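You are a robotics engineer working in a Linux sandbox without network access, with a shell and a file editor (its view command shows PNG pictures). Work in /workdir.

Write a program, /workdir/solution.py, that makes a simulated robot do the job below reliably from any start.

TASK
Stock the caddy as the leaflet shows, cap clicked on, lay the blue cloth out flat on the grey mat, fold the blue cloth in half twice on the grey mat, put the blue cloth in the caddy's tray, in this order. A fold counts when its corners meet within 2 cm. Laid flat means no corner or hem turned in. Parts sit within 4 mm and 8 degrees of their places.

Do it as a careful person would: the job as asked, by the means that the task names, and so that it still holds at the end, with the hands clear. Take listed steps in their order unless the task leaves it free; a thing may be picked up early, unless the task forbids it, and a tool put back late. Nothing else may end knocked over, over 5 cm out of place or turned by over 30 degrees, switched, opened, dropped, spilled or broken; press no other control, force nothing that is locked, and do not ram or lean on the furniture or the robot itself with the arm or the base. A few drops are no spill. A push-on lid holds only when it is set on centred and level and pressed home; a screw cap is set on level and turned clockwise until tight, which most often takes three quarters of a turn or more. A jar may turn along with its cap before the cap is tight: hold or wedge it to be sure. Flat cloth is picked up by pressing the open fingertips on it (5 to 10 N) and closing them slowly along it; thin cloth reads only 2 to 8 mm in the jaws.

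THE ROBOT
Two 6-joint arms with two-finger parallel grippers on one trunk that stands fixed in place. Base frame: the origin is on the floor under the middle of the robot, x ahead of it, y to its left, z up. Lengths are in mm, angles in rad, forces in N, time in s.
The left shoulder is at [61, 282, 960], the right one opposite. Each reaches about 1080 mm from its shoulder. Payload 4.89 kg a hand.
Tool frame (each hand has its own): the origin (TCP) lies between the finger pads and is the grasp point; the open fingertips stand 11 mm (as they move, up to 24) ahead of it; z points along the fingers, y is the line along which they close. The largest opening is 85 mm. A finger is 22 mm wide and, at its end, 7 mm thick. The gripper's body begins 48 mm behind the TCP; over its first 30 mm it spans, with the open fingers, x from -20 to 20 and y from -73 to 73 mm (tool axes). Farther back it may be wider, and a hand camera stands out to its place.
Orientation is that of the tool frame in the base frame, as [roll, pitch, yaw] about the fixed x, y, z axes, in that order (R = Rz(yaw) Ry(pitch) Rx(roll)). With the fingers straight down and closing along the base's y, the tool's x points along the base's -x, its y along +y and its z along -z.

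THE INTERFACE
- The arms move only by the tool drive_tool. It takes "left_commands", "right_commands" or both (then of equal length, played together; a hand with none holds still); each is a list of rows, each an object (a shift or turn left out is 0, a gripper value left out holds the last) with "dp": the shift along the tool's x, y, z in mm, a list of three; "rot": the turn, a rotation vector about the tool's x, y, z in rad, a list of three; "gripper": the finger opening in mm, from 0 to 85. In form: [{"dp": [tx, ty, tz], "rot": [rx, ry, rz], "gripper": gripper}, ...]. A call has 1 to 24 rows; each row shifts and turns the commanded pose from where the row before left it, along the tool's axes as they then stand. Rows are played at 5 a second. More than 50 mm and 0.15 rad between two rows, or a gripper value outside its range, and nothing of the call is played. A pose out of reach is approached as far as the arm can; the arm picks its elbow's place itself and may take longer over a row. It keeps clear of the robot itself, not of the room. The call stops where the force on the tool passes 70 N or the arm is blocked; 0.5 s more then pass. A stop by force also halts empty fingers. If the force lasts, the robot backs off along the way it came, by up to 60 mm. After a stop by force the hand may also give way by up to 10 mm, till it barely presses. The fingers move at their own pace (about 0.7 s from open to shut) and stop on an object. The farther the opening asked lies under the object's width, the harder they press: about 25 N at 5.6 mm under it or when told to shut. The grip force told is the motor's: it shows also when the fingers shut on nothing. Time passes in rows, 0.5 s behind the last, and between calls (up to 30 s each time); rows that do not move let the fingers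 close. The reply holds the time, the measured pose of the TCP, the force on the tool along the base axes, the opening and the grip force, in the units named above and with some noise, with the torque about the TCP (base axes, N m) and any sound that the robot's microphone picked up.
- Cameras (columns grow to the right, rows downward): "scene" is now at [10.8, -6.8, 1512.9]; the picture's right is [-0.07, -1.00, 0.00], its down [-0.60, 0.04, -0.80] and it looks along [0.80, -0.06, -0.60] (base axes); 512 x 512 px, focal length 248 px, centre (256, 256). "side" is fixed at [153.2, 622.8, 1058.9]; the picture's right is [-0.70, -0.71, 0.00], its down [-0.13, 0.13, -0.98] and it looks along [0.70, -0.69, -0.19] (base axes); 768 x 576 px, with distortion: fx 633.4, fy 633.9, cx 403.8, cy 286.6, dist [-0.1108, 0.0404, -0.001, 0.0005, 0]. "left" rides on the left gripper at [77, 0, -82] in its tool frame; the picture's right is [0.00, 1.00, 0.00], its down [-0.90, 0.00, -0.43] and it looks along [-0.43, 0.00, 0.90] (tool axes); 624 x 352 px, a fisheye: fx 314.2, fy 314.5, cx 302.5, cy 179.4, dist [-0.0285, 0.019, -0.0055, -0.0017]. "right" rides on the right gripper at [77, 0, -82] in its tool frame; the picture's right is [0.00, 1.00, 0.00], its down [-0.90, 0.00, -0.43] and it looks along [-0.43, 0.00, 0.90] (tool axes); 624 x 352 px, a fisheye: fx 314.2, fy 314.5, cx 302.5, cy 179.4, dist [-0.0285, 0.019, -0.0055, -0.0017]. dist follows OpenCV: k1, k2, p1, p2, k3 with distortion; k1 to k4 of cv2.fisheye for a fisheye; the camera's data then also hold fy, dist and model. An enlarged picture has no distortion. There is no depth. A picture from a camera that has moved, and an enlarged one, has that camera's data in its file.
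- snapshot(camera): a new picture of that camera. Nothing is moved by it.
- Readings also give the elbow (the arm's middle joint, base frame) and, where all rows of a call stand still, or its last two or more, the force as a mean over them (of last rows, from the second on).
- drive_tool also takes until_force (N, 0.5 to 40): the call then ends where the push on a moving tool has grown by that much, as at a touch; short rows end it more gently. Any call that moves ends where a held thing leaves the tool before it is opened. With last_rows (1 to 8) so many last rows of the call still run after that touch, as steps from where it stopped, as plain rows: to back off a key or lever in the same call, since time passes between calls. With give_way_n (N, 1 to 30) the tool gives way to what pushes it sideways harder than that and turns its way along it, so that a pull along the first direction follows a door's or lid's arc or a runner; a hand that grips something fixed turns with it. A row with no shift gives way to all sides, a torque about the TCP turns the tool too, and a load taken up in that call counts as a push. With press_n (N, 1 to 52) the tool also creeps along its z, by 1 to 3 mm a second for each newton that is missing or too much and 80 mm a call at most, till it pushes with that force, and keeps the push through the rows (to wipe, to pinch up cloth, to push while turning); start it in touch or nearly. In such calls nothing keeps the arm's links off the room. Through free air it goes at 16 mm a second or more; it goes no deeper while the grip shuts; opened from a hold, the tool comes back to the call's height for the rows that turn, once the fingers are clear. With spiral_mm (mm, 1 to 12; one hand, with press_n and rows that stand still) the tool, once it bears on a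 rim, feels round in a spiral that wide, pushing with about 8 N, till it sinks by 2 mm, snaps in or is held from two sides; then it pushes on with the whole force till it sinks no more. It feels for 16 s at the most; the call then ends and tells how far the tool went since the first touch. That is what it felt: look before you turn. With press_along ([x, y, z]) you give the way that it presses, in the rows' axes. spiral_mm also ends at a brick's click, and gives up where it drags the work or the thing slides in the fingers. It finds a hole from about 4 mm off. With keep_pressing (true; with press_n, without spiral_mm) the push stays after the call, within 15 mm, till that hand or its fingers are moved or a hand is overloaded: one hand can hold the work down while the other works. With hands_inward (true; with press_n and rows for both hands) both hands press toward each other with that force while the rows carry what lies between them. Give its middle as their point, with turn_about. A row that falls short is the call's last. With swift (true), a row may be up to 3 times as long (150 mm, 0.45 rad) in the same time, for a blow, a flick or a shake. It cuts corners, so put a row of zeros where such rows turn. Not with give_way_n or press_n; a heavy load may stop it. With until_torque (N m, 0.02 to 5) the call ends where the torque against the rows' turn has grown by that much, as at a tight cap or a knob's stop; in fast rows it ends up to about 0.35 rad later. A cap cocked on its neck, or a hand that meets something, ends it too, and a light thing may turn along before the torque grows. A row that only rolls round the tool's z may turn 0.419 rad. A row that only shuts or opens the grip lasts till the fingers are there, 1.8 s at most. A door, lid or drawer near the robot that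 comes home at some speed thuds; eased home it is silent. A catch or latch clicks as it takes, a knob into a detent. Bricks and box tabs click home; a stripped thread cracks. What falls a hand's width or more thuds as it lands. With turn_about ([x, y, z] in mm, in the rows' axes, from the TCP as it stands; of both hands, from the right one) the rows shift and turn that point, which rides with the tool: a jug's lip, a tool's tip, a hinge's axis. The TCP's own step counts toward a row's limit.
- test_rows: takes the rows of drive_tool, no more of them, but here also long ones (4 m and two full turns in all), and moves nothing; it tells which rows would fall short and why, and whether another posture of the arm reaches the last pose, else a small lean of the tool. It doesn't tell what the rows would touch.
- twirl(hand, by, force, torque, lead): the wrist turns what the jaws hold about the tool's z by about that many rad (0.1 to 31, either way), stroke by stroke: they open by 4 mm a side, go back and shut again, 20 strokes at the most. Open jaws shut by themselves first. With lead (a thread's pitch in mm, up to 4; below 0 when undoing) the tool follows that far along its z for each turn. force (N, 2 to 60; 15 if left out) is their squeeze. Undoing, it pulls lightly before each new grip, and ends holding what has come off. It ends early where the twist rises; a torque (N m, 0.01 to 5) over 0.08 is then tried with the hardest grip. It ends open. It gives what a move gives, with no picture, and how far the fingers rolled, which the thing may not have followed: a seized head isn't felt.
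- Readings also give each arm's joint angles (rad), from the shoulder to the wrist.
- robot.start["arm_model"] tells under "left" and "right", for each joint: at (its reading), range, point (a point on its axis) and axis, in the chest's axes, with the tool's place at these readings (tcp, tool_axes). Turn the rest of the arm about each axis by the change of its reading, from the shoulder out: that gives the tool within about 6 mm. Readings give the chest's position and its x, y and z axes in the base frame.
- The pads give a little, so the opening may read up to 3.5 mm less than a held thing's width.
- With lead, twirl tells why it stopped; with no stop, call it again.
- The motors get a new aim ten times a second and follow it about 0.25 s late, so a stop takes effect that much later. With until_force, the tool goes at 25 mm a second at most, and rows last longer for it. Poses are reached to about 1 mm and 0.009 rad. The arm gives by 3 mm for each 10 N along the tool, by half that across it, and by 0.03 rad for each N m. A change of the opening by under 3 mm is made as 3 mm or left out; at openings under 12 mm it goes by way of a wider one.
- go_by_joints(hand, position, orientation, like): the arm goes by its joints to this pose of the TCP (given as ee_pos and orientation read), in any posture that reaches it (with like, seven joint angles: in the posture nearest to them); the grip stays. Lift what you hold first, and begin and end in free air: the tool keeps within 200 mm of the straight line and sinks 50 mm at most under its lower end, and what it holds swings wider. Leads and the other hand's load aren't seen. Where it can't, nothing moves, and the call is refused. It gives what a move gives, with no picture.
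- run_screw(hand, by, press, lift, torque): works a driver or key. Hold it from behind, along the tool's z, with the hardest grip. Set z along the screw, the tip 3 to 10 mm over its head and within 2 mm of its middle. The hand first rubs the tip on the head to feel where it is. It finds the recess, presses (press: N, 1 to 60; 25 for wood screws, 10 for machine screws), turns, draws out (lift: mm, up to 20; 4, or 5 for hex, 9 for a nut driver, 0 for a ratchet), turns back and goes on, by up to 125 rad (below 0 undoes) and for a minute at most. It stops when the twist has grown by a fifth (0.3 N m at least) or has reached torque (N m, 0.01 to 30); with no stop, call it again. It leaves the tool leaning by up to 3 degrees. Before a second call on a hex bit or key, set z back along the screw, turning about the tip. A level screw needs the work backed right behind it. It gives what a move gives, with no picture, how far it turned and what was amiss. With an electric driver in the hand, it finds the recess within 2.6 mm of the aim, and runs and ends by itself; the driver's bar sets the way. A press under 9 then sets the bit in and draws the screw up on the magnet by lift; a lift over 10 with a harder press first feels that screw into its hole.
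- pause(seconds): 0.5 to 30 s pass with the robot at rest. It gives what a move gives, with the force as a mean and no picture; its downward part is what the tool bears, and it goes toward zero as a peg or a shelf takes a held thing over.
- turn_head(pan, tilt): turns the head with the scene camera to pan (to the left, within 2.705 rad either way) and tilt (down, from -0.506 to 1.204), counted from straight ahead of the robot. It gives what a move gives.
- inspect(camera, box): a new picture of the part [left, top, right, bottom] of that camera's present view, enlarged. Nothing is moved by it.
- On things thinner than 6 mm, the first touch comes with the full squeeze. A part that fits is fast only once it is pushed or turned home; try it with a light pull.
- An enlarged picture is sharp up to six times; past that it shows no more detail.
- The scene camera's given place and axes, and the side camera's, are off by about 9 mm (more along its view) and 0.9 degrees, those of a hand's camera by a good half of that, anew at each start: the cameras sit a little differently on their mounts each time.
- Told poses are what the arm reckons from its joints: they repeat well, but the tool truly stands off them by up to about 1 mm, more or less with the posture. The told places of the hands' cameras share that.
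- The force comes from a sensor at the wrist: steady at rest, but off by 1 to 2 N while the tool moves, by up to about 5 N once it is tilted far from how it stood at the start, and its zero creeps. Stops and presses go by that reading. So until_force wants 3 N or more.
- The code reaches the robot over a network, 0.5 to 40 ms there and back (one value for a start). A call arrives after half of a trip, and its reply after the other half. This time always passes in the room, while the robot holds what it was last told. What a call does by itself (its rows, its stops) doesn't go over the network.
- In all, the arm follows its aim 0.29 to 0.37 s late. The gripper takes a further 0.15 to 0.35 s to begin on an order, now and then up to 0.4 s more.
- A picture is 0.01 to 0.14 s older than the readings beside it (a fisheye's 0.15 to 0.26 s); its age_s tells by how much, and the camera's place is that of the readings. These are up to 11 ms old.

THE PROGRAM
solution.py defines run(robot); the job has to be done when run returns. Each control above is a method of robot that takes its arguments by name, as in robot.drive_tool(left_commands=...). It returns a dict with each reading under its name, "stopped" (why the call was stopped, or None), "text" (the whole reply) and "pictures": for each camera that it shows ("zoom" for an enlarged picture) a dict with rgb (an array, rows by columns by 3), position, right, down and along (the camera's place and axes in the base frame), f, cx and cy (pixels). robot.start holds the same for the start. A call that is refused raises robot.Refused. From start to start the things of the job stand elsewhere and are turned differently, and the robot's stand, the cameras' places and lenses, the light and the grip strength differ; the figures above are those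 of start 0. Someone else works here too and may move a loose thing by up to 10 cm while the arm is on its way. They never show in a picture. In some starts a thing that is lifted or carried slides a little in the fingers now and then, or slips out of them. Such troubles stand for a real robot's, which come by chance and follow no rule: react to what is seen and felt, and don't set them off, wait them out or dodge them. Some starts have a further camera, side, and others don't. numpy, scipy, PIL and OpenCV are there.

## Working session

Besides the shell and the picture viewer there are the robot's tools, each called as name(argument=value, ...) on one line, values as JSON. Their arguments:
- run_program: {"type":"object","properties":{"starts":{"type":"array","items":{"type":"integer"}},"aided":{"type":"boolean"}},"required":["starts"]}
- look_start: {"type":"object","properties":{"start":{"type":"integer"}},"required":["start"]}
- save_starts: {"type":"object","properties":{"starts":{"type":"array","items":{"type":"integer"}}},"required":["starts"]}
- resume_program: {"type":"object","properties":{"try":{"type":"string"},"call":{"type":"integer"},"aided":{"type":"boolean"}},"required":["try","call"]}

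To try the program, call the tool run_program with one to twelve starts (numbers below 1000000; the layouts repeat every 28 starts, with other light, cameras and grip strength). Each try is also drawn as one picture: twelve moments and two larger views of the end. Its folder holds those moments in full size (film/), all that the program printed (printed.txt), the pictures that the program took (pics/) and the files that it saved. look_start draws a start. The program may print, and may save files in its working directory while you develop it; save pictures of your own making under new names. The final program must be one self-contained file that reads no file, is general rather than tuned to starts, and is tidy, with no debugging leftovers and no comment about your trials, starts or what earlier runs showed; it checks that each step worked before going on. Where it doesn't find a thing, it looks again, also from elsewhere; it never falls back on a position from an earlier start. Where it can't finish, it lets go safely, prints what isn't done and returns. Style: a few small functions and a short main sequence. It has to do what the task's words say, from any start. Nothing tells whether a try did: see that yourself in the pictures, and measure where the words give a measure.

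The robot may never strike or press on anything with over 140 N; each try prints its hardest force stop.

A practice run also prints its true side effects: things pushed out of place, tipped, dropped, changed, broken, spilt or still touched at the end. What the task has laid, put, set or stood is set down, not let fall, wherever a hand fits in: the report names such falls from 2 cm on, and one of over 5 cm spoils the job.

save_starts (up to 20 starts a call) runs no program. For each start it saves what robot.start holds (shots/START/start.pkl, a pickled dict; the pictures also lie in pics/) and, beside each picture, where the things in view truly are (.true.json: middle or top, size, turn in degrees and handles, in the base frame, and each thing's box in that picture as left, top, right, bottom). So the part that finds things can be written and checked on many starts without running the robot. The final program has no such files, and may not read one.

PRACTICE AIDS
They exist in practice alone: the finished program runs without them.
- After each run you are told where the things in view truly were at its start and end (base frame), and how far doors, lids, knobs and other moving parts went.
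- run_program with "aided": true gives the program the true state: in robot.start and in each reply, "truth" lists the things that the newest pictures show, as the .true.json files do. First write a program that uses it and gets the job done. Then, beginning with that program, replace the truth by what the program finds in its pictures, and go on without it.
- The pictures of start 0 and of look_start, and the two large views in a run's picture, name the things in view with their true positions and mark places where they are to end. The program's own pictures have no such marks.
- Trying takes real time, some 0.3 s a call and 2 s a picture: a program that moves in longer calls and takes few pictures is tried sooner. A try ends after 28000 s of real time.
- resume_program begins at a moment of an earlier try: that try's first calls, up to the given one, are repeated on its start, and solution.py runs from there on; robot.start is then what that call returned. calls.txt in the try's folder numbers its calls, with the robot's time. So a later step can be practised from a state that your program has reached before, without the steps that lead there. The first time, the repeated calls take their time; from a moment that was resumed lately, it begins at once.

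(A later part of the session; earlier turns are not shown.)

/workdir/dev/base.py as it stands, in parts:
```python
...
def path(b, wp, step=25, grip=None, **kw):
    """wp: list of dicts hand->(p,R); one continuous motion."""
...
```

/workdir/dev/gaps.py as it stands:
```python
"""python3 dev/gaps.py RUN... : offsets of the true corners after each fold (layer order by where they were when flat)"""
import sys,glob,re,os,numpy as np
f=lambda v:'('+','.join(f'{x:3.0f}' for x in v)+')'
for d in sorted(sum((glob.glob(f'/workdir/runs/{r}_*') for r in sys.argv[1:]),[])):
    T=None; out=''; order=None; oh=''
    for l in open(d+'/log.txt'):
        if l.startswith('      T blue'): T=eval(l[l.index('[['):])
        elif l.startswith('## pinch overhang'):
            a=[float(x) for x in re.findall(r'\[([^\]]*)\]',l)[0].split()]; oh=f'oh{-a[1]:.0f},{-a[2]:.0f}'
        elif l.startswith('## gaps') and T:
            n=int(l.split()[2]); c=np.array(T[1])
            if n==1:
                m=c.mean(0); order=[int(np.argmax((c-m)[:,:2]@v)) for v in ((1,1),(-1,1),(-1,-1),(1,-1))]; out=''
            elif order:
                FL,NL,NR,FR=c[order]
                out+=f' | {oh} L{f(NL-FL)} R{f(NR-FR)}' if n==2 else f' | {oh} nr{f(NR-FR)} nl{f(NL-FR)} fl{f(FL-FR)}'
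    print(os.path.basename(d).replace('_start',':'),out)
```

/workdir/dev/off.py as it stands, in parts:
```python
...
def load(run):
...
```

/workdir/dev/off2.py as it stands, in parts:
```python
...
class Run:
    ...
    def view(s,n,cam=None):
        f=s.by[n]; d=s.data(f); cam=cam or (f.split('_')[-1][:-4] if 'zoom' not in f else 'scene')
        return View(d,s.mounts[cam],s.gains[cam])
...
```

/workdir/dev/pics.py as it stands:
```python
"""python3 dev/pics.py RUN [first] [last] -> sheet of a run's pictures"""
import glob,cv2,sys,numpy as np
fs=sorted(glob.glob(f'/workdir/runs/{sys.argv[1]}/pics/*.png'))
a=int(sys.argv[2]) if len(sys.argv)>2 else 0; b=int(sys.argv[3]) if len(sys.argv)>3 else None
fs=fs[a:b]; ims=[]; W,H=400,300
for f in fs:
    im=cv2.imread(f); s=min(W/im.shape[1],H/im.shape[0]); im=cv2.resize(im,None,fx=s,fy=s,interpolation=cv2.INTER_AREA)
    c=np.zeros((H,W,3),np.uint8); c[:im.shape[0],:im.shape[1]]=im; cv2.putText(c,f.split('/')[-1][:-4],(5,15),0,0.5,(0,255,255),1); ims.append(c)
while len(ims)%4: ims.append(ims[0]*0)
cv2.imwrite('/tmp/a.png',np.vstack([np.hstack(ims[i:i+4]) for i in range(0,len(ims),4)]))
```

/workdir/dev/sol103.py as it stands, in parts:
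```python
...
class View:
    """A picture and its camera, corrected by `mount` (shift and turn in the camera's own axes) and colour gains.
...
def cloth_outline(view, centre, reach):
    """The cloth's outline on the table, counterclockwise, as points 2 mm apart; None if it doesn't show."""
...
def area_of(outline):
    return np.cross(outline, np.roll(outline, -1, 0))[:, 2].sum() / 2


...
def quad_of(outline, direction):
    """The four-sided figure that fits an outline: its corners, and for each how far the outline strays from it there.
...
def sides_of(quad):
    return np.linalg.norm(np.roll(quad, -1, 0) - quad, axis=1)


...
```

View /tmp/a.png

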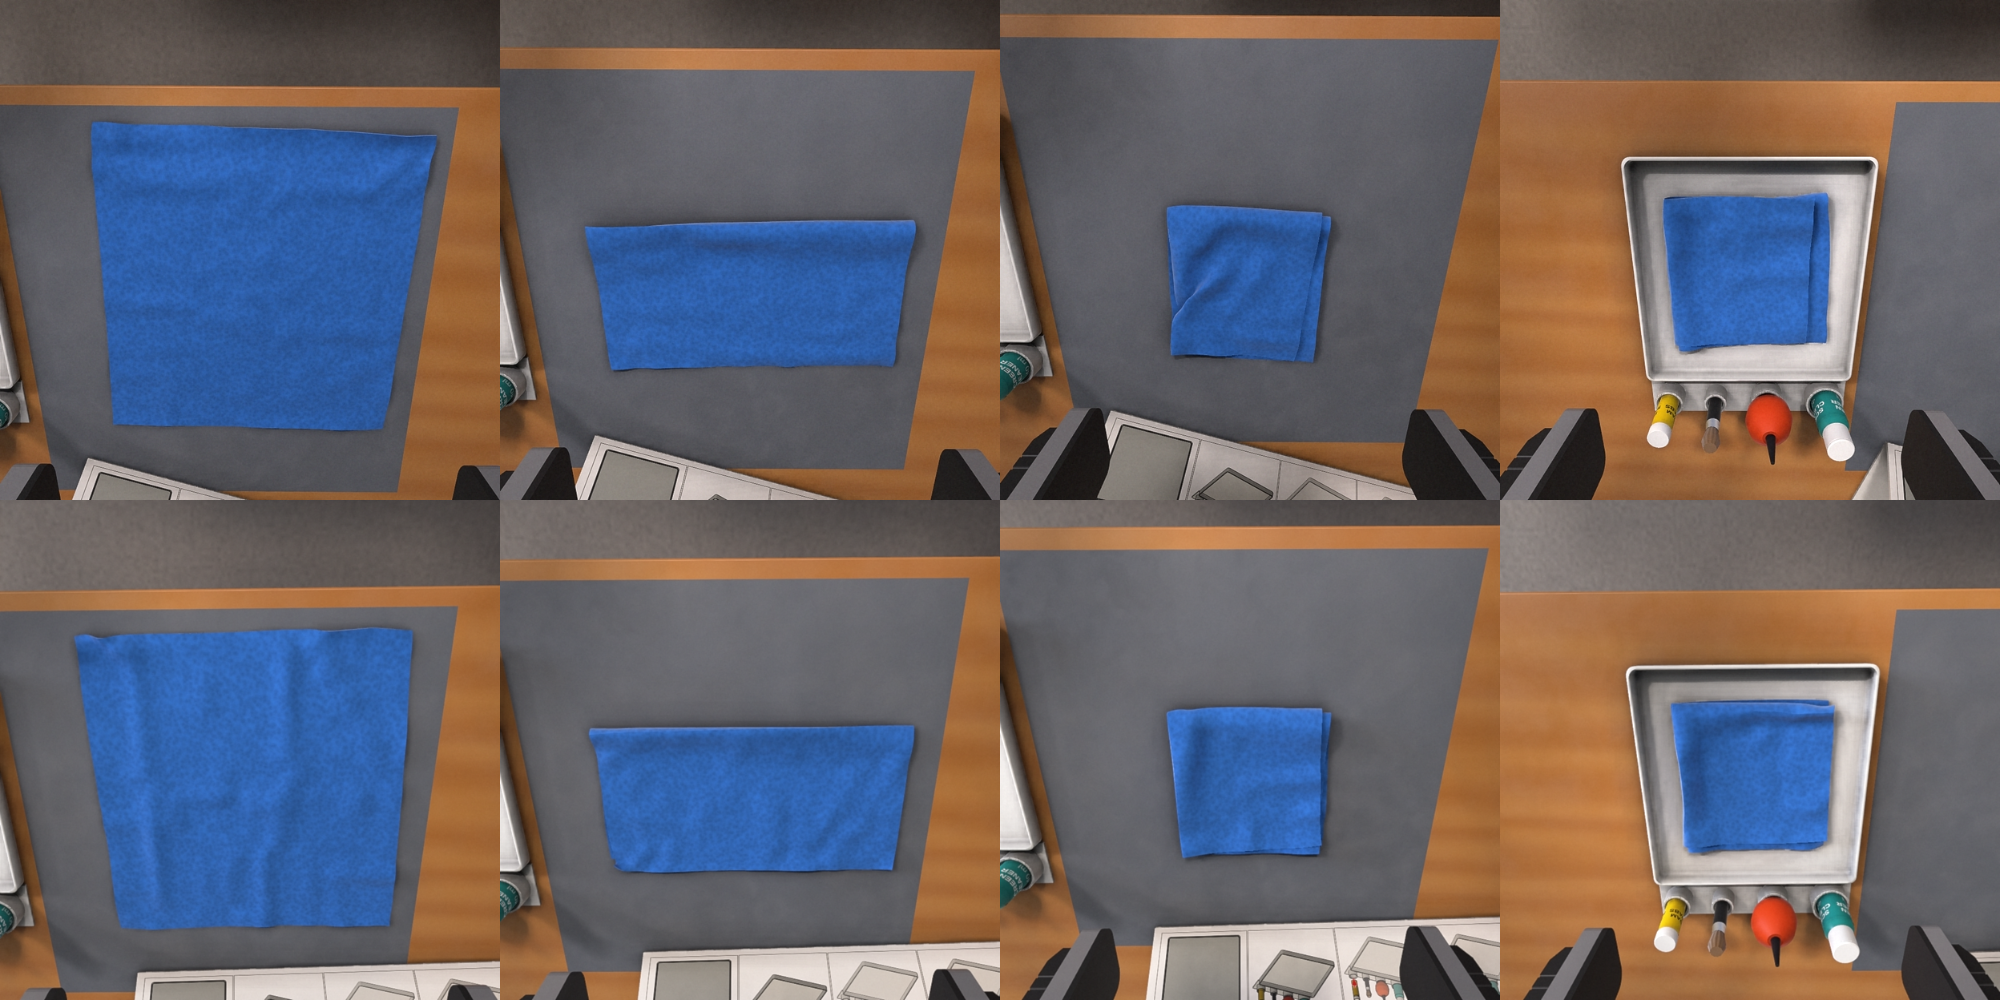

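```bash
cd /workdir && for r in $(ls runs | cut -d_ -f1 | sort -un | tail -32); do n=$(ls -d runs/${r}_* | wc -l); l=$(grep -l "T blue" runs/${r}_*/log.txt 2>/dev/null | wc -l); echo -n "$r:$n/$l "; done; echo; cat dev/fold2.py; cat > /tmp/sil.py <<'E'
import sys,glob,json,os,pickle
sys.path.insert(0,'/workdir/dev')
from multiprocessing import Pool
from off2 import *
def one(d):
    run=os.path.basename(d)
    try: R=Run(run)
    except Exception as e: return run,None
    out=[]
    for f in sorted(glob.glob(d+'/pics/*_zoom.json'),key=lambda f:int(f.split('/')[-1].split('_')[0])):
        j=json.load(open(f)); p=j['position']; a=j['along']; n=int(f.split('/')[-1].split('_')[0])
        if p[0]>300 and p[2]>1050 and a[2]<-0.85 and n>300 and p[1]<100:
            v=R.view(n,'right'); c=np.array([790.,-30,740]) if p[1]>-200 else np.array([775.,-372,740])
            o=cloth_outline(v,c,220)
            if o is None: continue
            q,s=quad_of(o,0.)
            out.append((n,q,s,area_of(o)/295**2,np.array(p)))
    return run,(out,R.mounts,R.gains)
if __name__=='__main__':
    ds=sorted(sum((glob.glob(f'/workdir/runs/{r}_*') for r in sys.argv[1:]),[]))
    with Pool(os.cpu_count()) as P: res=P.map(one,ds)
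    pickle.dump(dict(res),open('/tmp/sil.pkl','wb'))
    for run,r in res:
        if r: print(run[4:].ljust(12),' | '.join(' '.join(f'{x:3.0f}' for x in sides_of(q))+f' s{s.max():2.0f}' for n,q,s,a,p in r[0][-4:]))
E
nproc; time python3 /tmp/sil.py 103 104 105
```

```text
068:1/1 069:1/1 070:1/1 071:12/12 072:1/0 073:1/0 074:1/1 075:12/12 076:1/1 077:1/1 078:1/1 079:1/1 080:12/11 087:12/12 088:12/8 089:12/10 090:1/1 091:1/1 092:12/0 093:12/12 094:1/1 095:1/1 096:1/1 097:1/1 098:1/0 099:1/1 100:1/1 101:1/1 102:12/12 103:12/0 104:12/0 105:12/0 
"""per fold: measured and true geometry before the grip, at the arc's end and after release"""
import sys,glob,re,os,numpy as np
np.set_printoptions(precision=0,suppress=True,linewidth=220)
want=int(sys.argv[1]); rows=[]
for d in sorted(sum((glob.glob(f'/workdir/runs/{r}_*') for r in sys.argv[2:]),[])):
    if not os.path.exists(d+'/log.txt'): continue
    T=None; seq=[]; prev=None
    for l in open(d+'/log.txt'):
        if l.startswith('      T blue'): T=eval(l[l.index('[['):]); seq.append(T)
        elif l.startswith('## pinch overhang') and T:
            a=[np.array([float(x) for x in s.split()]) for s in re.findall(r'\[([^\]]*)\]',l)]; seq=[T]; m=a
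        elif l.startswith('## gaps') and T:
            n=int(l.split()[2]); g=[np.array([float(x) for x in s.split()]) for s in re.findall(r'\[([^\]]*)\]',l)]
            if n==want and prev==want//2 and len(seq)>4:
                c0=np.array(seq[0][1]); near=np.argsort(c0[:,0])[:2]; far=np.argsort(c0[:,0])[2:]
                k=int(np.argmax([np.array(t[1])[near,2].mean() for t in seq])); arc=np.array(seq[k+1][1]); end=np.array(seq[-1][1])
                off=end[near].mean(0)-end[far].mean(0)
                row=(-m[0][1],-m[0][2],610-c0[near,0].mean(),m[0][0],m[0][3],c0[far,0].mean()-610,pg[0][0],pg[0][2],arc[near,0].mean()-arc[far,0].mean(),arc[near,2].mean()-740,end[far,0].mean()-arc[far,0].mean(),off[0],off[1])
                rows.append(row)
                print(os.path.basename(d).replace('_start',':').ljust(9),'oh %3.0f %3.0f true %3.0f | far %3.0f %3.0f true %3.0f | above %3.0f %3.0f | arc dx %3.0f z %3.0f | drag %3.0f | off %3.0f %3.0f'%row,'top',seq[0][3],'sides',g[0])
            prev=n; pg=g
np.save('/tmp/rows.npy',rows)
2
start5000    295 299 297 292 s 4 | 293 152 302 150 s 4 | 150 151 153 155 s 6 | 161 149 155 153 s10
start5001    295 294 294 295 s 4 | 293 151 301 151 s 4 | 146 153 155 153 s 4 | 155 150 156 150 s 5
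start5002    297 296 297 292 s 5 | 293 148 302 149 s 3 | 148 152 153 152 s 4 | 154 150 154 149 s 4
start5003    297 295 295 295 s 4 | 297 152 302 150 s 4 | 152 152 152 152 s 2 | 154 149 155 150 s 6
start5004    292 296 294 294 s 4 | 294 149 301 151 s 4 | 145 152 155 154 s 5 | 155 151 156 150 s 4
start5005    293 294 291 297 s 4 | 297 143 301 147 s 3 | 147 150 156 153 s 5 | 154 148 151 154 s 5
start5006    297 292 293 295 s 4 | 293 151 299 149 s 4 | 147 154 153 152 s 4 | 154 151 155 150 s 4
start5007    297 293 292 295 s 5 | 293 151 301 151 s 4 | 145 152 154 152 s 3 | 155 151 155 149 s 5
start5008    296 293 293 294 s 4 | 292 149 301 150 s 4 | 146 152 154 154 s 4 | 154 149 156 150 s 5
start5009    295 294 293 294 s 5 | 295 151 300 150 s 3 | 146 153 153 153 s 3 | 155 150 155 151 s 4
start5010    296 296 295 295 s 5 | 295 151 302 150 s 4 | 149 154 153 154 s 3 | 157 153 155 148 s 5
start5011    296 295 292 296 s 5 | 295 150 302 150 s 4 | 148 153 152 153 s 3 | 156 150 154 151 s 4
start5012    293 294 293 295 s 5 | 296 151 301 149 s 4 | 147 152 154 153 s 4 | 156 150 156 151 s 5
start5013    296 294 291 295 s 4 | 294 152 300 150 s 4 | 149 152 153 153 s 4 | 155 149 154 153 s 9
start5014    296 293 293 297 s 3 | 299 150 301 149 s 4 | 149 152 153 154 s 5 | 155 150 155 150 s 4
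start5015    296 292 293 295 s 3 | 295 151 301 150 s 4 | 146 153 154 152 s 3 | 152 150 155 150 s 5
start5016    296 295 294 296 s 4 | 296 145 301 148 s 2 | 151 151 152 151 s 5 | 152 150 149 154 s 4
start5017    295 294 294 293 s 5 | 294 152 301 150 s 4 | 147 153 152 151 s 3 | 154 148 154 151 s 5
start5018    297 293 294 296 s 4 | 295 150 301 151 s 4 | 145 152 154 153 s 3 | 155 149 155 151 s 4
start5019    296 296 293 293 s 4 | 296 151 300 150 s 4 | 147 153 153 152 s 3 | 153 150 156 149 s 5
start5020    290 295 294 295 s 4 | 296 144 302 148 s 4 | 150 151 154 151 s 5 | 152 150 154 150 s 4
start5021    296 295 295 296 s 5 | 295 151 301 150 s 4 | 147 152 154 155 s 5 | 155 150 154 151 s 5
start5022    296 293 294 297 s 3 | 295 150 302 150 s 4 | 147 152 153 151 s 3 | 155 150 155 151 s 5
start5023    299 294 293 298 s 6 | 295 151 300 151 s 4 | 148 152 153 153 s 2 | 154 149 154 150 s 4
start140501  297 297 296 294 s 6 | 297 151 301 146 s 6 | 147 154 152 154 s 7 | 154 150 154 150 s 5
start262147  295 295 295 295 s 4 | 295 149 301 153 s 4 | 147 152 154 155 s 4 | 155 149 155 152 s 5
start31337   296 295 293 295 s 5 | 295 151 301 151 s 4 | 150 153 154 155 s 6 | 155 149 155 151 s 5
start408913  295 294 293 294 s 4 | 296 151 301 149 s 4 | 146 153 154 151 s 3 | 154 150 156 150 s 4
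start5024    296 295 296 297 s 5 | 297 146 302 150 s 4 | 150 152 154 150 s 4 | 155 149 151 154 s 5
start5025    295 292 292 297 s 4 | 298 150 300 148 s 7 | 152 153 153 153 s 5 | 153 150 152 149 s 7
start5026    296 294 293 294 s 4 | 292 151 301 149 s 4 | 148 152 152 153 s 4 | 155 148 154 153 s 6
start5027    
start555019  294 295 292 295 s 4 | 295 151 301 150 s 3 | 148 152 153 153 s 3 | 153 150 155 152 s 5
start730004  295 295 295 296 s 4 | 296 151 302 151 s 4 | 148 153 154 152 s 3 | 154 150 156 152 s 6
start77123   296 295 293 294 s 4 | 294 151 302 150 s 4 | 148 153 154 156 s 6 | 154 150 156 151 s 4
start999331  294 296 298 296 s 4 | 297 146 303 146 s 2 | 157 152 157 155 s 4 | 145 154 153 161 s 4
real	0m36.088s
user	1m1.740s
sys	0m2.103s
```

```bash
cd /workdir && python3 dev/gaps.py 102 093 && python3 dev/fold2.py 4 102 093 && python3 dev/pics.py 105_start999331 -28 -4
```

```text
093:1014  | oh25,24 L( -5, -2, 10) R(  2, -4,  4) | oh22,24 nr(  4,  1,  1) nl(  4,  1,  4) fl(  4,  5,  5) | oh12,25 nr( -2,  5, -5) nl( -4,  1, -7) fl( 10,-10, -9)
093:1020  | oh27,22 L( -5, -3,  7) R( -5,  0, 13) | oh22,26 nr(  0,  2,  8) nl(  4,  0,  9) fl(  2,  4, 12) | oh15,28 nr(  0,  4,-10) nl( -4,  2,-10) fl(  4, -6,-10)
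093:1021  | oh27,24 L( -1, -5,  2) R(  0, -3,  4) | oh22,22 nr(  3,  1,  1) nl(  6,  0,  5) fl(  8,  1,  7) | oh14,23 nr( -1,  5, -7) nl( -3,  5,-10) fl(  3, -2,-11)
093:1022  | oh26,23 L( -2, -4,  4) R(  0, -1,  6) | oh23,27 nr(  0,  1,  3) nl(  3, -2,  4) fl(  2,  1,  6) | oh12,28 nr( -1,  2, -6) nl( -6,  0, -8) fl(  1, -6, -9)
093:1023  | oh26,26 L( -3, -2,  3) R(  3, -3,  2) | oh21,25 nr(  3,  3,  2) nl(  5,  4,  4) fl(  3,  8,  7) | oh15,27 nr(  0,  6, -3) nl(  1,  3, -7) fl(  6, -3, -8)
093:1024  | oh26,25 L( -3, -3,  4) R( -6,  1, 13) | oh23,28 nr(  1,  1,  8) nl(  2, -1,  9) fl(  0,  2, 10) | oh15,30 nr(  1,  4,-10) nl( -3,  1,-10) fl(  3, -8,-10)
093:1025  | oh25,21 L( -4,  0,  4) R(  4, -3,  5) | oh19,23 nr(  3,  3,  5) nl(  5,  4,  7) fl(  2,  9,  8) | oh14,23 nr(  3,  3, -6) nl( -1,  1, -9) fl( 11,-12, -9)
093:1026  | oh24,24 L(  0, -2,  4) R(  4, -1,  1) | oh19,26 nr(  2,  3,  1) nl(  5,  2,  5) fl(  4,  3,  7) | oh13,24 nr(  0,  4,  0) nl( -1,  1, -7) fl(  3, -4, -8)
093:1027  | oh24,25 L(  1, -6,  1) R(  4, -1,  6) | oh20,30 nr(  2,  4,  2) nl(  6,  4,  5) fl(  7,  6,  7) | oh12,24 nr(  1,  5, -4) nl(  0,  4, -8) fl(  5, -1, -8)
093:1028  | oh25,25 L( -3,  0,  5) R( -7,  0, 13) | oh23,29 nr(  1,  0, 10) nl(  2, -2, 10) fl(  0,  3, 11) | oh13,30 nr(  0,  5,-11) nl( -4,  1,-11) fl(  2, -7,-11)
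093:1029  | oh25,23 L( -3, -4,  9) R(  4, -3,  3) | oh24,26 nr(  3,  4,  2) nl(  4,  2,  3) fl(  4,  5,  8) | oh11,28 nr(  1,  3, -3) nl(  1, -1, -5) fl( 13,-11, -9)
093:1035  | oh24,23 L(  5,  2,  0) R( 11,  1,  7) | oh13,17 nr(  0, 12, -1) nl( 26, 11,  5) fl( 17,  4,  3) | oh22,12 nr(  8,  1, -1) nl(  5, 21, -8) fl(  4,  9, -5)
102:1014  | oh28,21 L( -2, -2,  5) R( -3,  2, 13) | oh18,27 nr( -4,  3, 10) nl(  7,  0, 12) fl(  4,  4, 15) | oh14,23 nr( -2,  5,-10) nl( -4,  6,-11) fl(  1,  1,-11)
102:1025  | oh22,25 L( -2, -2,  4) R(  4, -1,  5) | oh22,25 nr(  1,  4,  4) nl(  9, -1,  5) fl(  8,  2,  8) | oh12,19 nr(  1,  4, -5) nl( -3,  6, -6) fl(  1,  1, -8)
102:1029  | oh23,27 L( -2, -2,  4) R(  3, -4, 10) | oh22,27 nr(  3,  5,  5) nl( 13, -2,  4) fl( 13,  0,  8) | oh13,18 nr( -1,  7, -6) nl( -4,  8, -7) fl(  2,  1, -9)
102:1030  | oh23,27 L(  2, -3,  1) R( -5,  3, 13) | oh19,25 nr( -3,  5,  9) nl(  7,  1,  9) fl(  6,  0, 10) | oh14,21 nr( -1,  6,-11) nl(  0,  4,-12) fl(  2, -2,-12)
102:1031  | oh26,26 L( -1, -4,  2) R(  4, -4,  3) | oh23,29 nr(  3,  4,  2) nl( 12, -3,  3) fl( 12, -1,  5) | oh13,19 nr( -1,  6, -4) nl( -4,  6, -9) fl(  0,  1, -9)
102:1032  | oh24,24 L( -1, -5,  2) R(  4, -2,  3) | oh19,24 nr(  4,  4,  2) nl( 11, -1,  4) fl( 11,  0,  6) | oh13,20 nr( -1,  6, -3) nl( -5,  7, -8) fl(  0,  2, -8)
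102:1033  | oh26,25 L( -2, -3,  3) R( -3, -3, 12) | oh19,28 nr(  2,  2,  8) nl( 13,  0,  9) fl( 13,  1, 13) | oh14,18 nr( -2,  7, -7) nl( -4,  5, -8) fl(  1,  1, -9)
102:1034  | oh25,25 L( -2, -4,  6) R(  4, -2,  2) | oh20,27 nr(  2,  3,  1) nl( 10, -2,  0) fl( 11,  1,  5) | oh14,20 nr(  0,  5, -2) nl( -4,  5, -4) fl(  3,  0, -8)
102:1035  | oh21,20 L(  5,  2,  6) R(  3,  2,  7) | oh16,19 nr( -1,  0,  2) nl(  9, -1,  0) fl(  3, -5,  9) | oh16,20 nr( -7,  4,  0) nl( -6,  6, -2) fl( -8, -2, -4)
102:1036  | oh26,24 L(-12,-12, 10) R(  3, -3,  2) | oh17,22 nr(  3,  3,  2) nl(  0,-12,  3) fl( 12,  0,  8) | oh16,18 nr(  0,  7, -6) nl(-13, -4, -8) fl(  2,  2,-13)
102:1037  | oh24,23 L( -1, -3,  3) R(  5, -3,  2) | oh19,27 nr(  3,  5,  1) nl( 12,  1,  4) fl( 10,  3,  6) | oh12,20 nr( -1,  7, -3) nl( -2,  7, -6) fl(  2,  1, -8)
102:1038  | oh27,23 L( -2, -6,  4) R(  4, -3,  4) | oh20,26 nr(  3,  4,  3) nl( 10,  0,  2) fl(  9,  3,  7) | oh14,20 nr(  0,  8, -5) nl( -4,  8, -6) fl(  2,  1,-10)
093:1014  oh  22  24 true  18 | far 276 285 true 274 | above 294 302 | arc dx -21 z  28 | drag   4 | off   2   2 top 750.0 sides [145. 151. 152. 152.]
093:1020  oh  22  26 true  16 | far 279 282 true 275 | above 295 302 | arc dx -18 z  26 | drag   3 | off   3   1 top 754.0 sides [149. 152. 153. 153.]
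093:1021  oh  22  22 true  14 | far 280 285 true 278 | above 295 302 | arc dx -19 z  26 | drag   1 | off   6   0 top 749.0 sides [148. 153. 154. 150.]
093:1022  oh  23  27 true  16 | far 278 284 true 276 | above 294 302 | arc dx -22 z  26 | drag   0 | off   2  -1 top 749.0 sides [144. 153. 155. 151.]
093:1023  oh  21  25 true  16 | far 279 286 true 275 | above 295 302 | arc dx -20 z  26 | drag   2 | off   2   4 top 748.0 sides [146. 151. 154. 153.]
093:1024  oh  23  28 true  16 | far 277 283 true 272 | above 294 302 | arc dx -22 z  25 | drag   2 | off   0   0 top 754.0 sides [146. 152. 153. 152.]
093:1025  oh  19  23 true  16 | far 278 285 true 276 | above 296 300 | arc dx -20 z  25 | drag   2 | off   2   5 top 749.0 sides [150. 151. 150. 153.]
093:1026  oh  19  26 true  15 | far 278 284 true 278 | above 294 301 | arc dx -22 z  25 | drag  -1 | off   4   1 top 750.0 sides [144. 153. 153. 150.]
093:1027  oh  20  30 true  12 | far 283 281 true 278 | above 295 301 | arc dx -20 z  26 | drag  -2 | off   6   3 top 749.0 sides [147. 154. 154. 152.]
093:1028  oh  23  29 true  17 | far 277 281 true 273 | above 295 301 | arc dx -22 z  26 | drag   2 | off   0   0 top 754.0 sides [146. 152. 154. 151.]
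093:1029  oh  24  26 true  18 | far 278 284 true 274 | above 296 301 | arc dx -22 z  26 | drag  -1 | off   2   2 top 748.0 sides [145. 152. 154. 151.]
093:1035  oh  17  24 true  12 | far 282 288 true 276 | above 295 303 | arc dx -10 z  26 | drag  10 | off  16   0 top 754.0 sides [156. 149. 146. 155.]
093:1035  oh  13  17 true  14 | far 287 289 true 276 | above 298 300 | arc dx  -0 z  24 | drag   1 | off  22   2 top 759.0 sides [160. 156. 157. 144.]
102:1014  oh  18  27 true  14 | far 277 282 true 274 | above 292 302 | arc dx -14 z  24 | drag   4 | off   8   0 top 754.0 sides [149. 152. 151. 153.]
102:1025  oh  22  25 true  16 | far 277 284 true 276 | above 294 300 | arc dx -17 z  26 | drag  -0 | off   8  -2 top 750.0 sides [147. 153. 152. 151.]
102:1029  oh  22  27 true  16 | far 278 281 true 275 | above 295 300 | arc dx -16 z  26 | drag  -4 | off  12  -4 top 750.0 sides [149. 152. 152. 155.]
102:1030  oh  19  25 true  14 | far 275 281 true 272 | above 292 302 | arc dx -14 z  24 | drag   0 | off   8  -2 top 754.0 sides [144. 152. 153. 157.]
102:1031  oh  23  29 true  15 | far 279 283 true 276 | above 295 302 | arc dx -16 z  26 | drag  -2 | off  10  -4 top 748.0 sides [149. 152. 154. 155.]
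102:1032  oh  19  24 true  14 | far 278 285 true 278 | above 295 300 | arc dx -17 z  26 | drag   2 | off   9  -2 top 749.0 sides [148. 152. 154. 153.]
102:1033  oh  19  28 true  14 | far 281 282 true 276 | above 295 302 | arc dx -13 z  24 | drag  -2 | off  12  -0 top 753.0 sides [151. 152. 153. 152.]
102:1034  oh  20  27 true  15 | far 278 284 true 276 | above 294 302 | arc dx -16 z  26 | drag  -2 | off  10  -2 top 748.0 sides [148. 152. 152. 152.]
102:1035  oh  16  19 true  14 | far 282 286 true 278 | above 297 302 | arc dx -15 z  24 | drag   1 | off   6  -3 top 755.0 sides [147. 152. 154. 150.]
102:1036  oh  17  22 true  10 | far 280 286 true 277 | above 298 302 | arc dx -16 z  20 | drag  -4 | off   4  -8 top 751.0 sides [151. 153. 154. 153.]
102:1037  oh  19  27 true  14 | far 279 282 true 276 | above 296 301 | arc dx -17 z  26 | drag   0 | off  10  -0 top 749.0 sides [150. 153. 154. 153.]
102:1038  oh  20  26 true  14 | far 278 284 true 276 | above 296 300 | arc dx -16 z  26 | drag  -1 | off   8  -0 top 750.0 sides [146. 152. 153. 152.]
```

View /tmp/a.png

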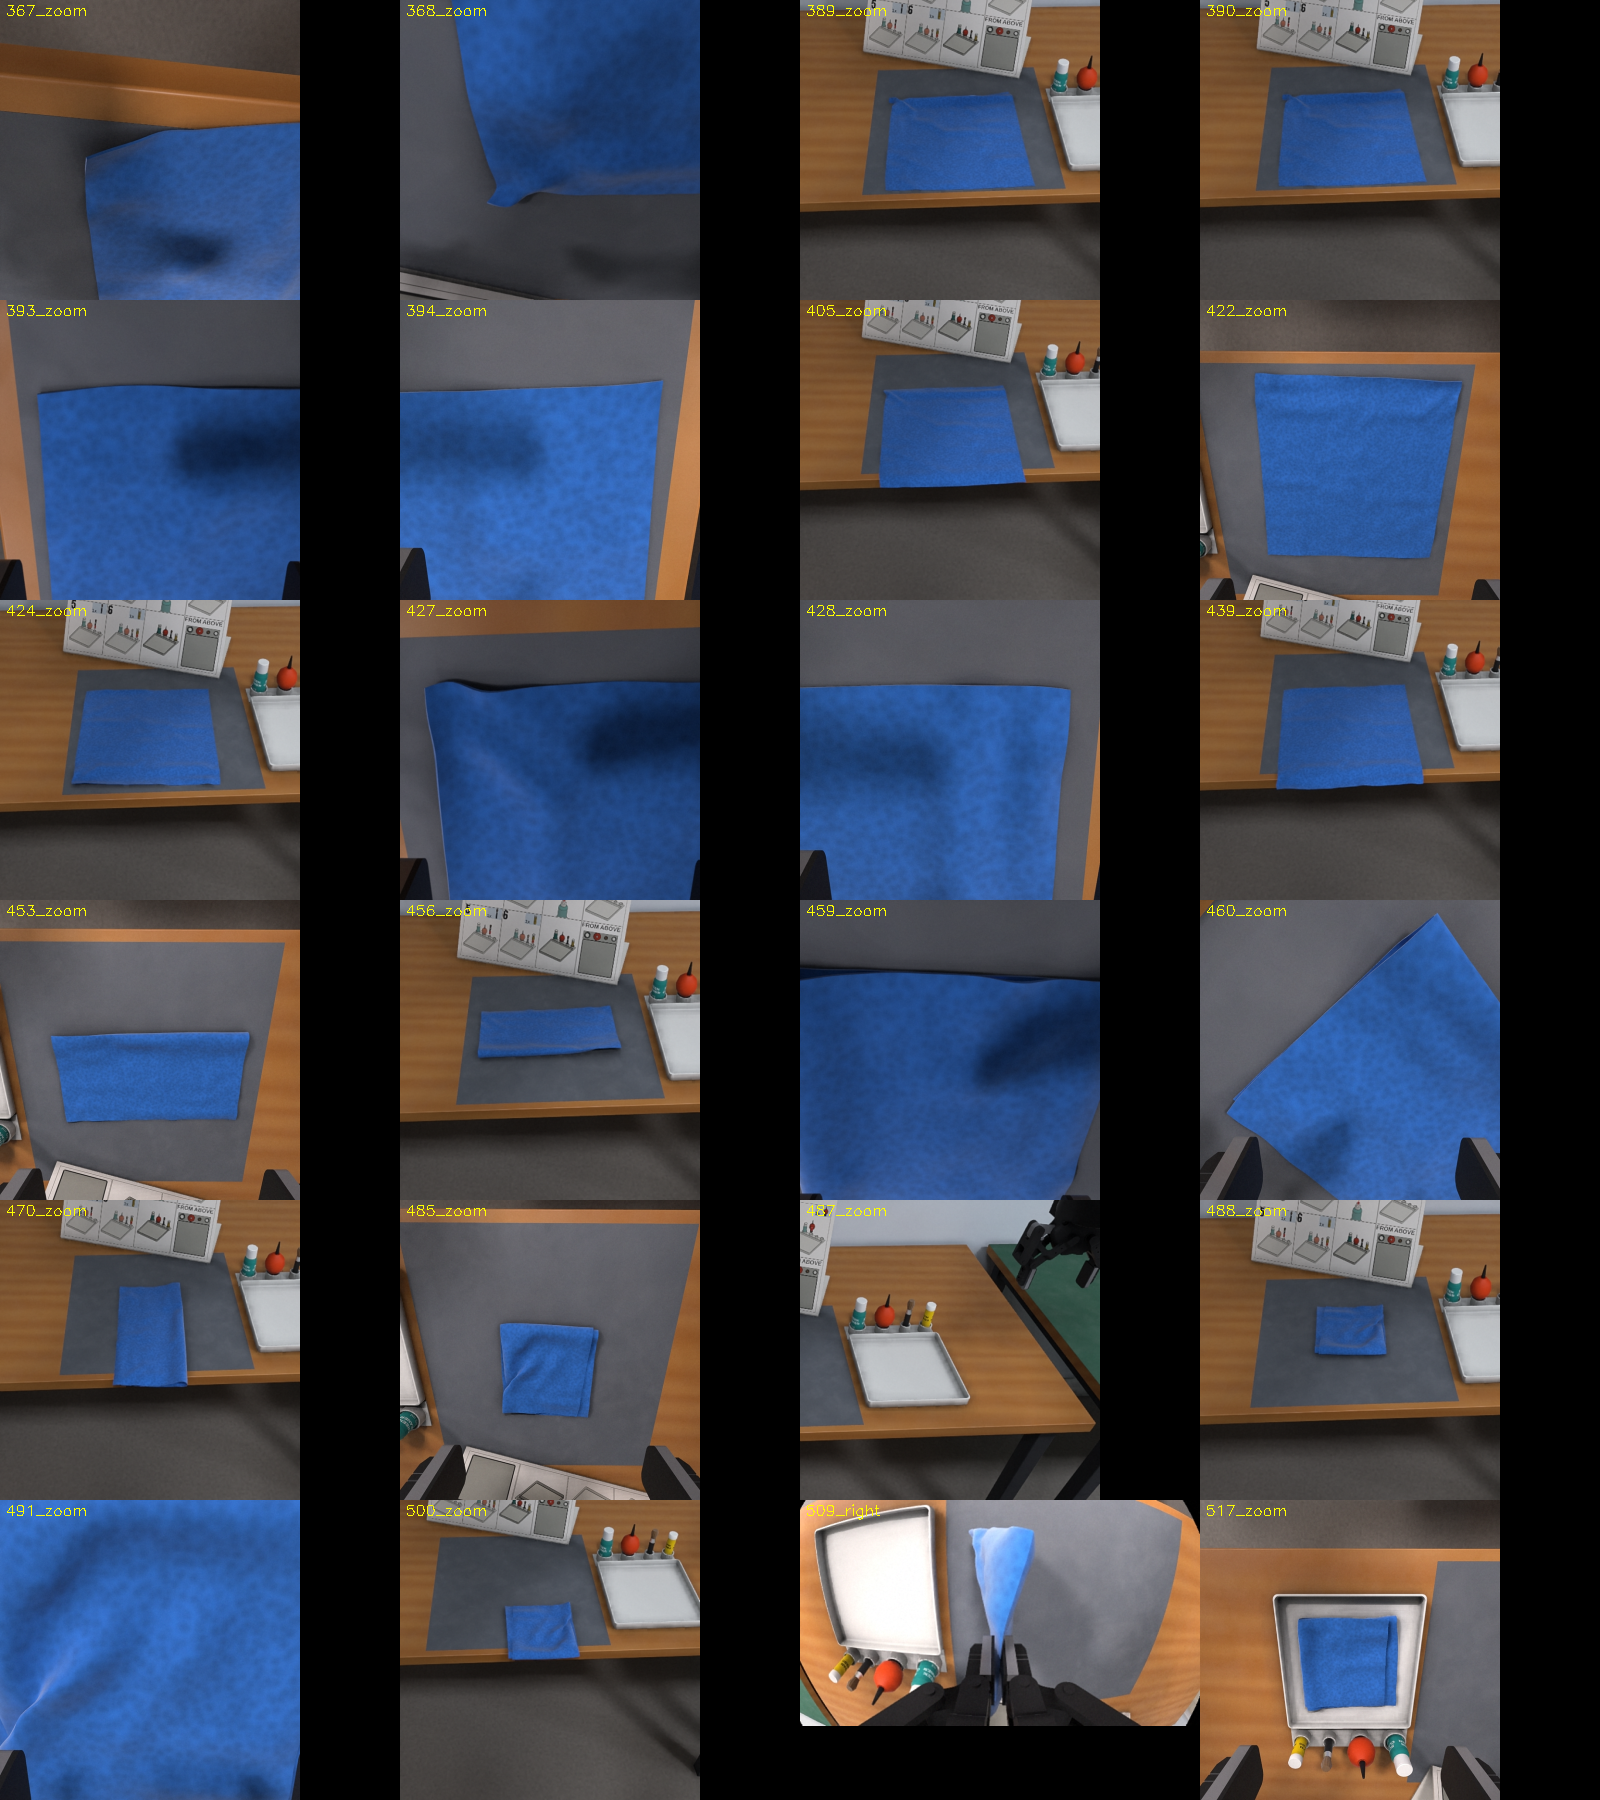

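```bash
cd /workdir && cat > /tmp/sil2.py <<'E'
import sys,glob,json,os,pickle
sys.path.insert(0,'/workdir/dev')
from multiprocessing import Pool
from off2 import *
D=pickle.load(open('/tmp/sil.pkl','rb'))
def one(run):
    out,mounts,gains=D[run]
    if len(out)<4: return run
    d='/workdir/runs/'+run; s=run[4:].ljust(12)
    for k in (-3,-2):
        n2=out[k][0]
        fs=[f for f in sorted(glob.glob(d+'/pics/*_zoom.json'),key=lambda f:int(f.split('/')[-1].split('_')[0])) if int(f.split('/')[-1].split('_')[0])<n2]
        f=fs[-1]; j=json.load(open(f)); j['rgb']=cv2.imread(f[:-4]+'png')[...,::-1]
        v=View(j,mounts['scene'],gains['scene'])
        o=cloth_outline(v,np.array([740.,-35,740]),270); q,st=quad_of(o,0.)
        e=q[:,0]-610
        s+=f' | oh {-e[1]:3.0f} {-e[2]:3.0f} far {e[0]:3.0f} {e[3]:3.0f} y {q[0,1]-q[1,1]:3.0f} {q[3,1]-q[2,1]:3.0f} -> '+' '.join(f'{x:3.0f}' for x in sides_of(out[k][1]))
    return s
if __name__=='__main__':
    with Pool(2) as P:
        for s in P.map(one,list(D)): print(s)
E
python3 /tmp/sil2.py; python3 - <<'E'
import cv2,glob,numpy as np
def pick(run,ns):
    out=[]
    for n in ns:
        im=cv2.imread(glob.glob(f'/workdir/runs/{run}/pics/{n}_*.png')[0]); s=660/max(im.shape[:2]); im=cv2.resize(im,None,fx=s,fy=s)
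        c=np.zeros((660,660,3),np.uint8); c[:im.shape[0],:im.shape[1]]=im; out.append(c)
    return np.hstack(out)
cv2.imwrite('/tmp/a.png',np.vstack([pick('105_start999331',[456,470,488]),pick('105_start5025',[409,423,441])]))
E
```

```text
start5000    | oh  23  29 far 281 277 y -10  -6 -> 293 152 302 150 | oh  25  31 far 280 276 y   1   0 -> 150 151 153 155
start5001    | oh  26  24 far 277 274 y   6   4 -> 293 151 301 151 | oh  23  27 far 277 284 y  -2  -2 -> 146 153 155 153
start5002    | oh  28  29 far 278 274 y   2   2 -> 293 148 302 149 | oh  20  24 far 273 289 y   2   2 -> 148 152 153 152
start5003    | oh  23  20 far 277 277 y   6   4 -> 297 152 302 150 | oh  21  26 far 280 284 y   1   2 -> 152 152 152 152
start5004    | oh  26  24 far 277 275 y   7   4 -> 294 149 301 151 | oh  25  29 far 277 283 y  -0  -2 -> 145 152 155 154
start5005    | oh  23  23 far 275 277 y   2  -2 -> 297 143 301 147 | oh  21  26 far 279 284 y   0  -5 -> 147 150 156 153
start5006    | oh  23  24 far 279 274 y   2   2 -> 293 151 299 149 | oh  17  26 far 279 282 y  -6 -10 -> 147 154 153 152
start5007    | oh  25  25 far 278 274 y   5   3 -> 293 151 301 151 | oh  20  24 far 277 286 y   2   1 -> 145 152 154 152
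start5008    | oh  25  30 far 276 273 y   4   2 -> 292 149 301 150 | oh  18  29 far 275 283 y  -8 -10 -> 146 152 154 154
start5009    | oh  24  22 far 278 275 y   7   4 -> 295 151 300 150 | oh  20  22 far 280 286 y   2   2 -> 146 153 153 153
start5010    | oh  25  23 far 276 277 y   8   7 -> 295 151 302 150 | oh  18  25 far 280 284 y  -3  -3 -> 149 154 153 154
start5011    | oh  26  24 far 277 275 y   7   5 -> 295 150 302 150 | oh  18  26 far 280 283 y  -5  -9 -> 148 153 152 153
start5012    | oh  25  25 far 279 275 y   6   3 -> 296 151 301 149 | oh  24  28 far 281 283 y  -2  -2 -> 147 152 154 153
start5013    | oh  24  24 far 278 274 y   5   2 -> 294 152 300 150 | oh  19  30 far 276 280 y  -5  -7 -> 149 152 153 153
start5014    | oh  24  27 far 278 274 y   7   1 -> 299 150 301 149 | oh  24  26 far 281 283 y   0  -2 -> 149 152 153 154
start5015    | oh  22  25 far 278 274 y   7   2 -> 295 151 301 150 | oh  23  25 far 279 284 y  -0  -1 -> 146 153 154 152
start5016    | oh  20  20 far 279 276 y  -5  -6 -> 296 145 301 148 | oh  21  19 far 281 282 y   2  -3 -> 151 151 152 151
start5017    | oh  25  25 far 283 274 y   4   0 -> 294 152 301 150 | oh  14  23 far 279 287 y   0   1 -> 147 153 152 151
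start5018    | oh  25  25 far 278 275 y   5   0 -> 295 150 301 151 | oh  22  28 far 278 283 y  -2  -2 -> 145 152 154 153
start5019    | oh  24  24 far 280 275 y   6   4 -> 296 151 300 150 | oh  26  27 far 278 283 y   2   0 -> 147 153 153 152
start5020    | oh  29  25 far 274 274 y   8   5 -> 296 144 302 148 | oh  19  22 far 278 283 y   5   2 -> 150 151 154 151
start5021    | oh  25  25 far 277 275 y   4   3 -> 295 151 301 150 | oh  26  29 far 277 282 y  -2  -2 -> 147 152 154 155
start5022    | oh  26  25 far 277 276 y   7   3 -> 295 150 302 150 | oh  23  26 far 279 284 y  -0  -0 -> 147 152 153 151
start5023    | oh  26  26 far 278 275 y   4   2 -> 295 151 300 151 | oh  21  26 far 277 285 y   2   2 -> 148 152 153 153
start140501  | oh  24  23 far 278 278 y   3   3 -> 297 151 301 146 | oh  21  32 far 275 286 y  -7  -9 -> 147 154 152 154
start262147  | oh  24  22 far 278 274 y   5   3 -> 295 149 301 153 | oh  23  30 far 275 280 y  -6  -6 -> 147 152 154 155
start31337   | oh  26  24 far 276 275 y   7   5 -> 295 151 301 151 | oh  23  28 far 277 283 y  -4  -4 -> 150 153 154 155
start408913  | oh  26  28 far 276 273 y   8   5 -> 296 151 301 149 | oh  26  27 far 276 284 y   1   2 -> 146 153 154 151
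start5024    | oh  24  25 far 278 276 y   1  -4 -> 297 146 302 150 | oh  27  16 far 278 288 y   7   6 -> 150 152 154 150
start5025    | oh  27  24 far 278 276 y   8   4 -> 298 150 300 148 | oh  15  25 far 280 284 y   0   2 -> 152 153 153 153
start5026    | oh  24  28 far 278 275 y   2   1 -> 292 151 301 149 | oh  18  32 far 281 280 y -12 -15 -> 148 152 152 153
105_start5027
start555019  | oh  23  26 far 278 274 y   5   3 -> 295 151 301 150 | oh  21  23 far 280 284 y   0   2 -> 148 152 153 153
start730004  | oh  25  21 far 277 278 y   8   5 -> 296 151 302 151 | oh  26  29 far 278 281 y   1  -2 -> 148 153 154 152
start77123   | oh  24  24 far 278 277 y   5   4 -> 294 151 302 150 | oh  23  26 far 278 285 y   3   3 -> 148 153 154 156
start999331  | oh  29  24 far 275 280 y   5   2 -> 297 146 303 146 | oh  17  29 far 278 288 y -10 -14 -> 157 152 157 155Traceback (most recent call last):
  File "<stdin>", line 8, in <module>
  File "<stdin>", line 5, in pick
IndexError: list index out of range
```

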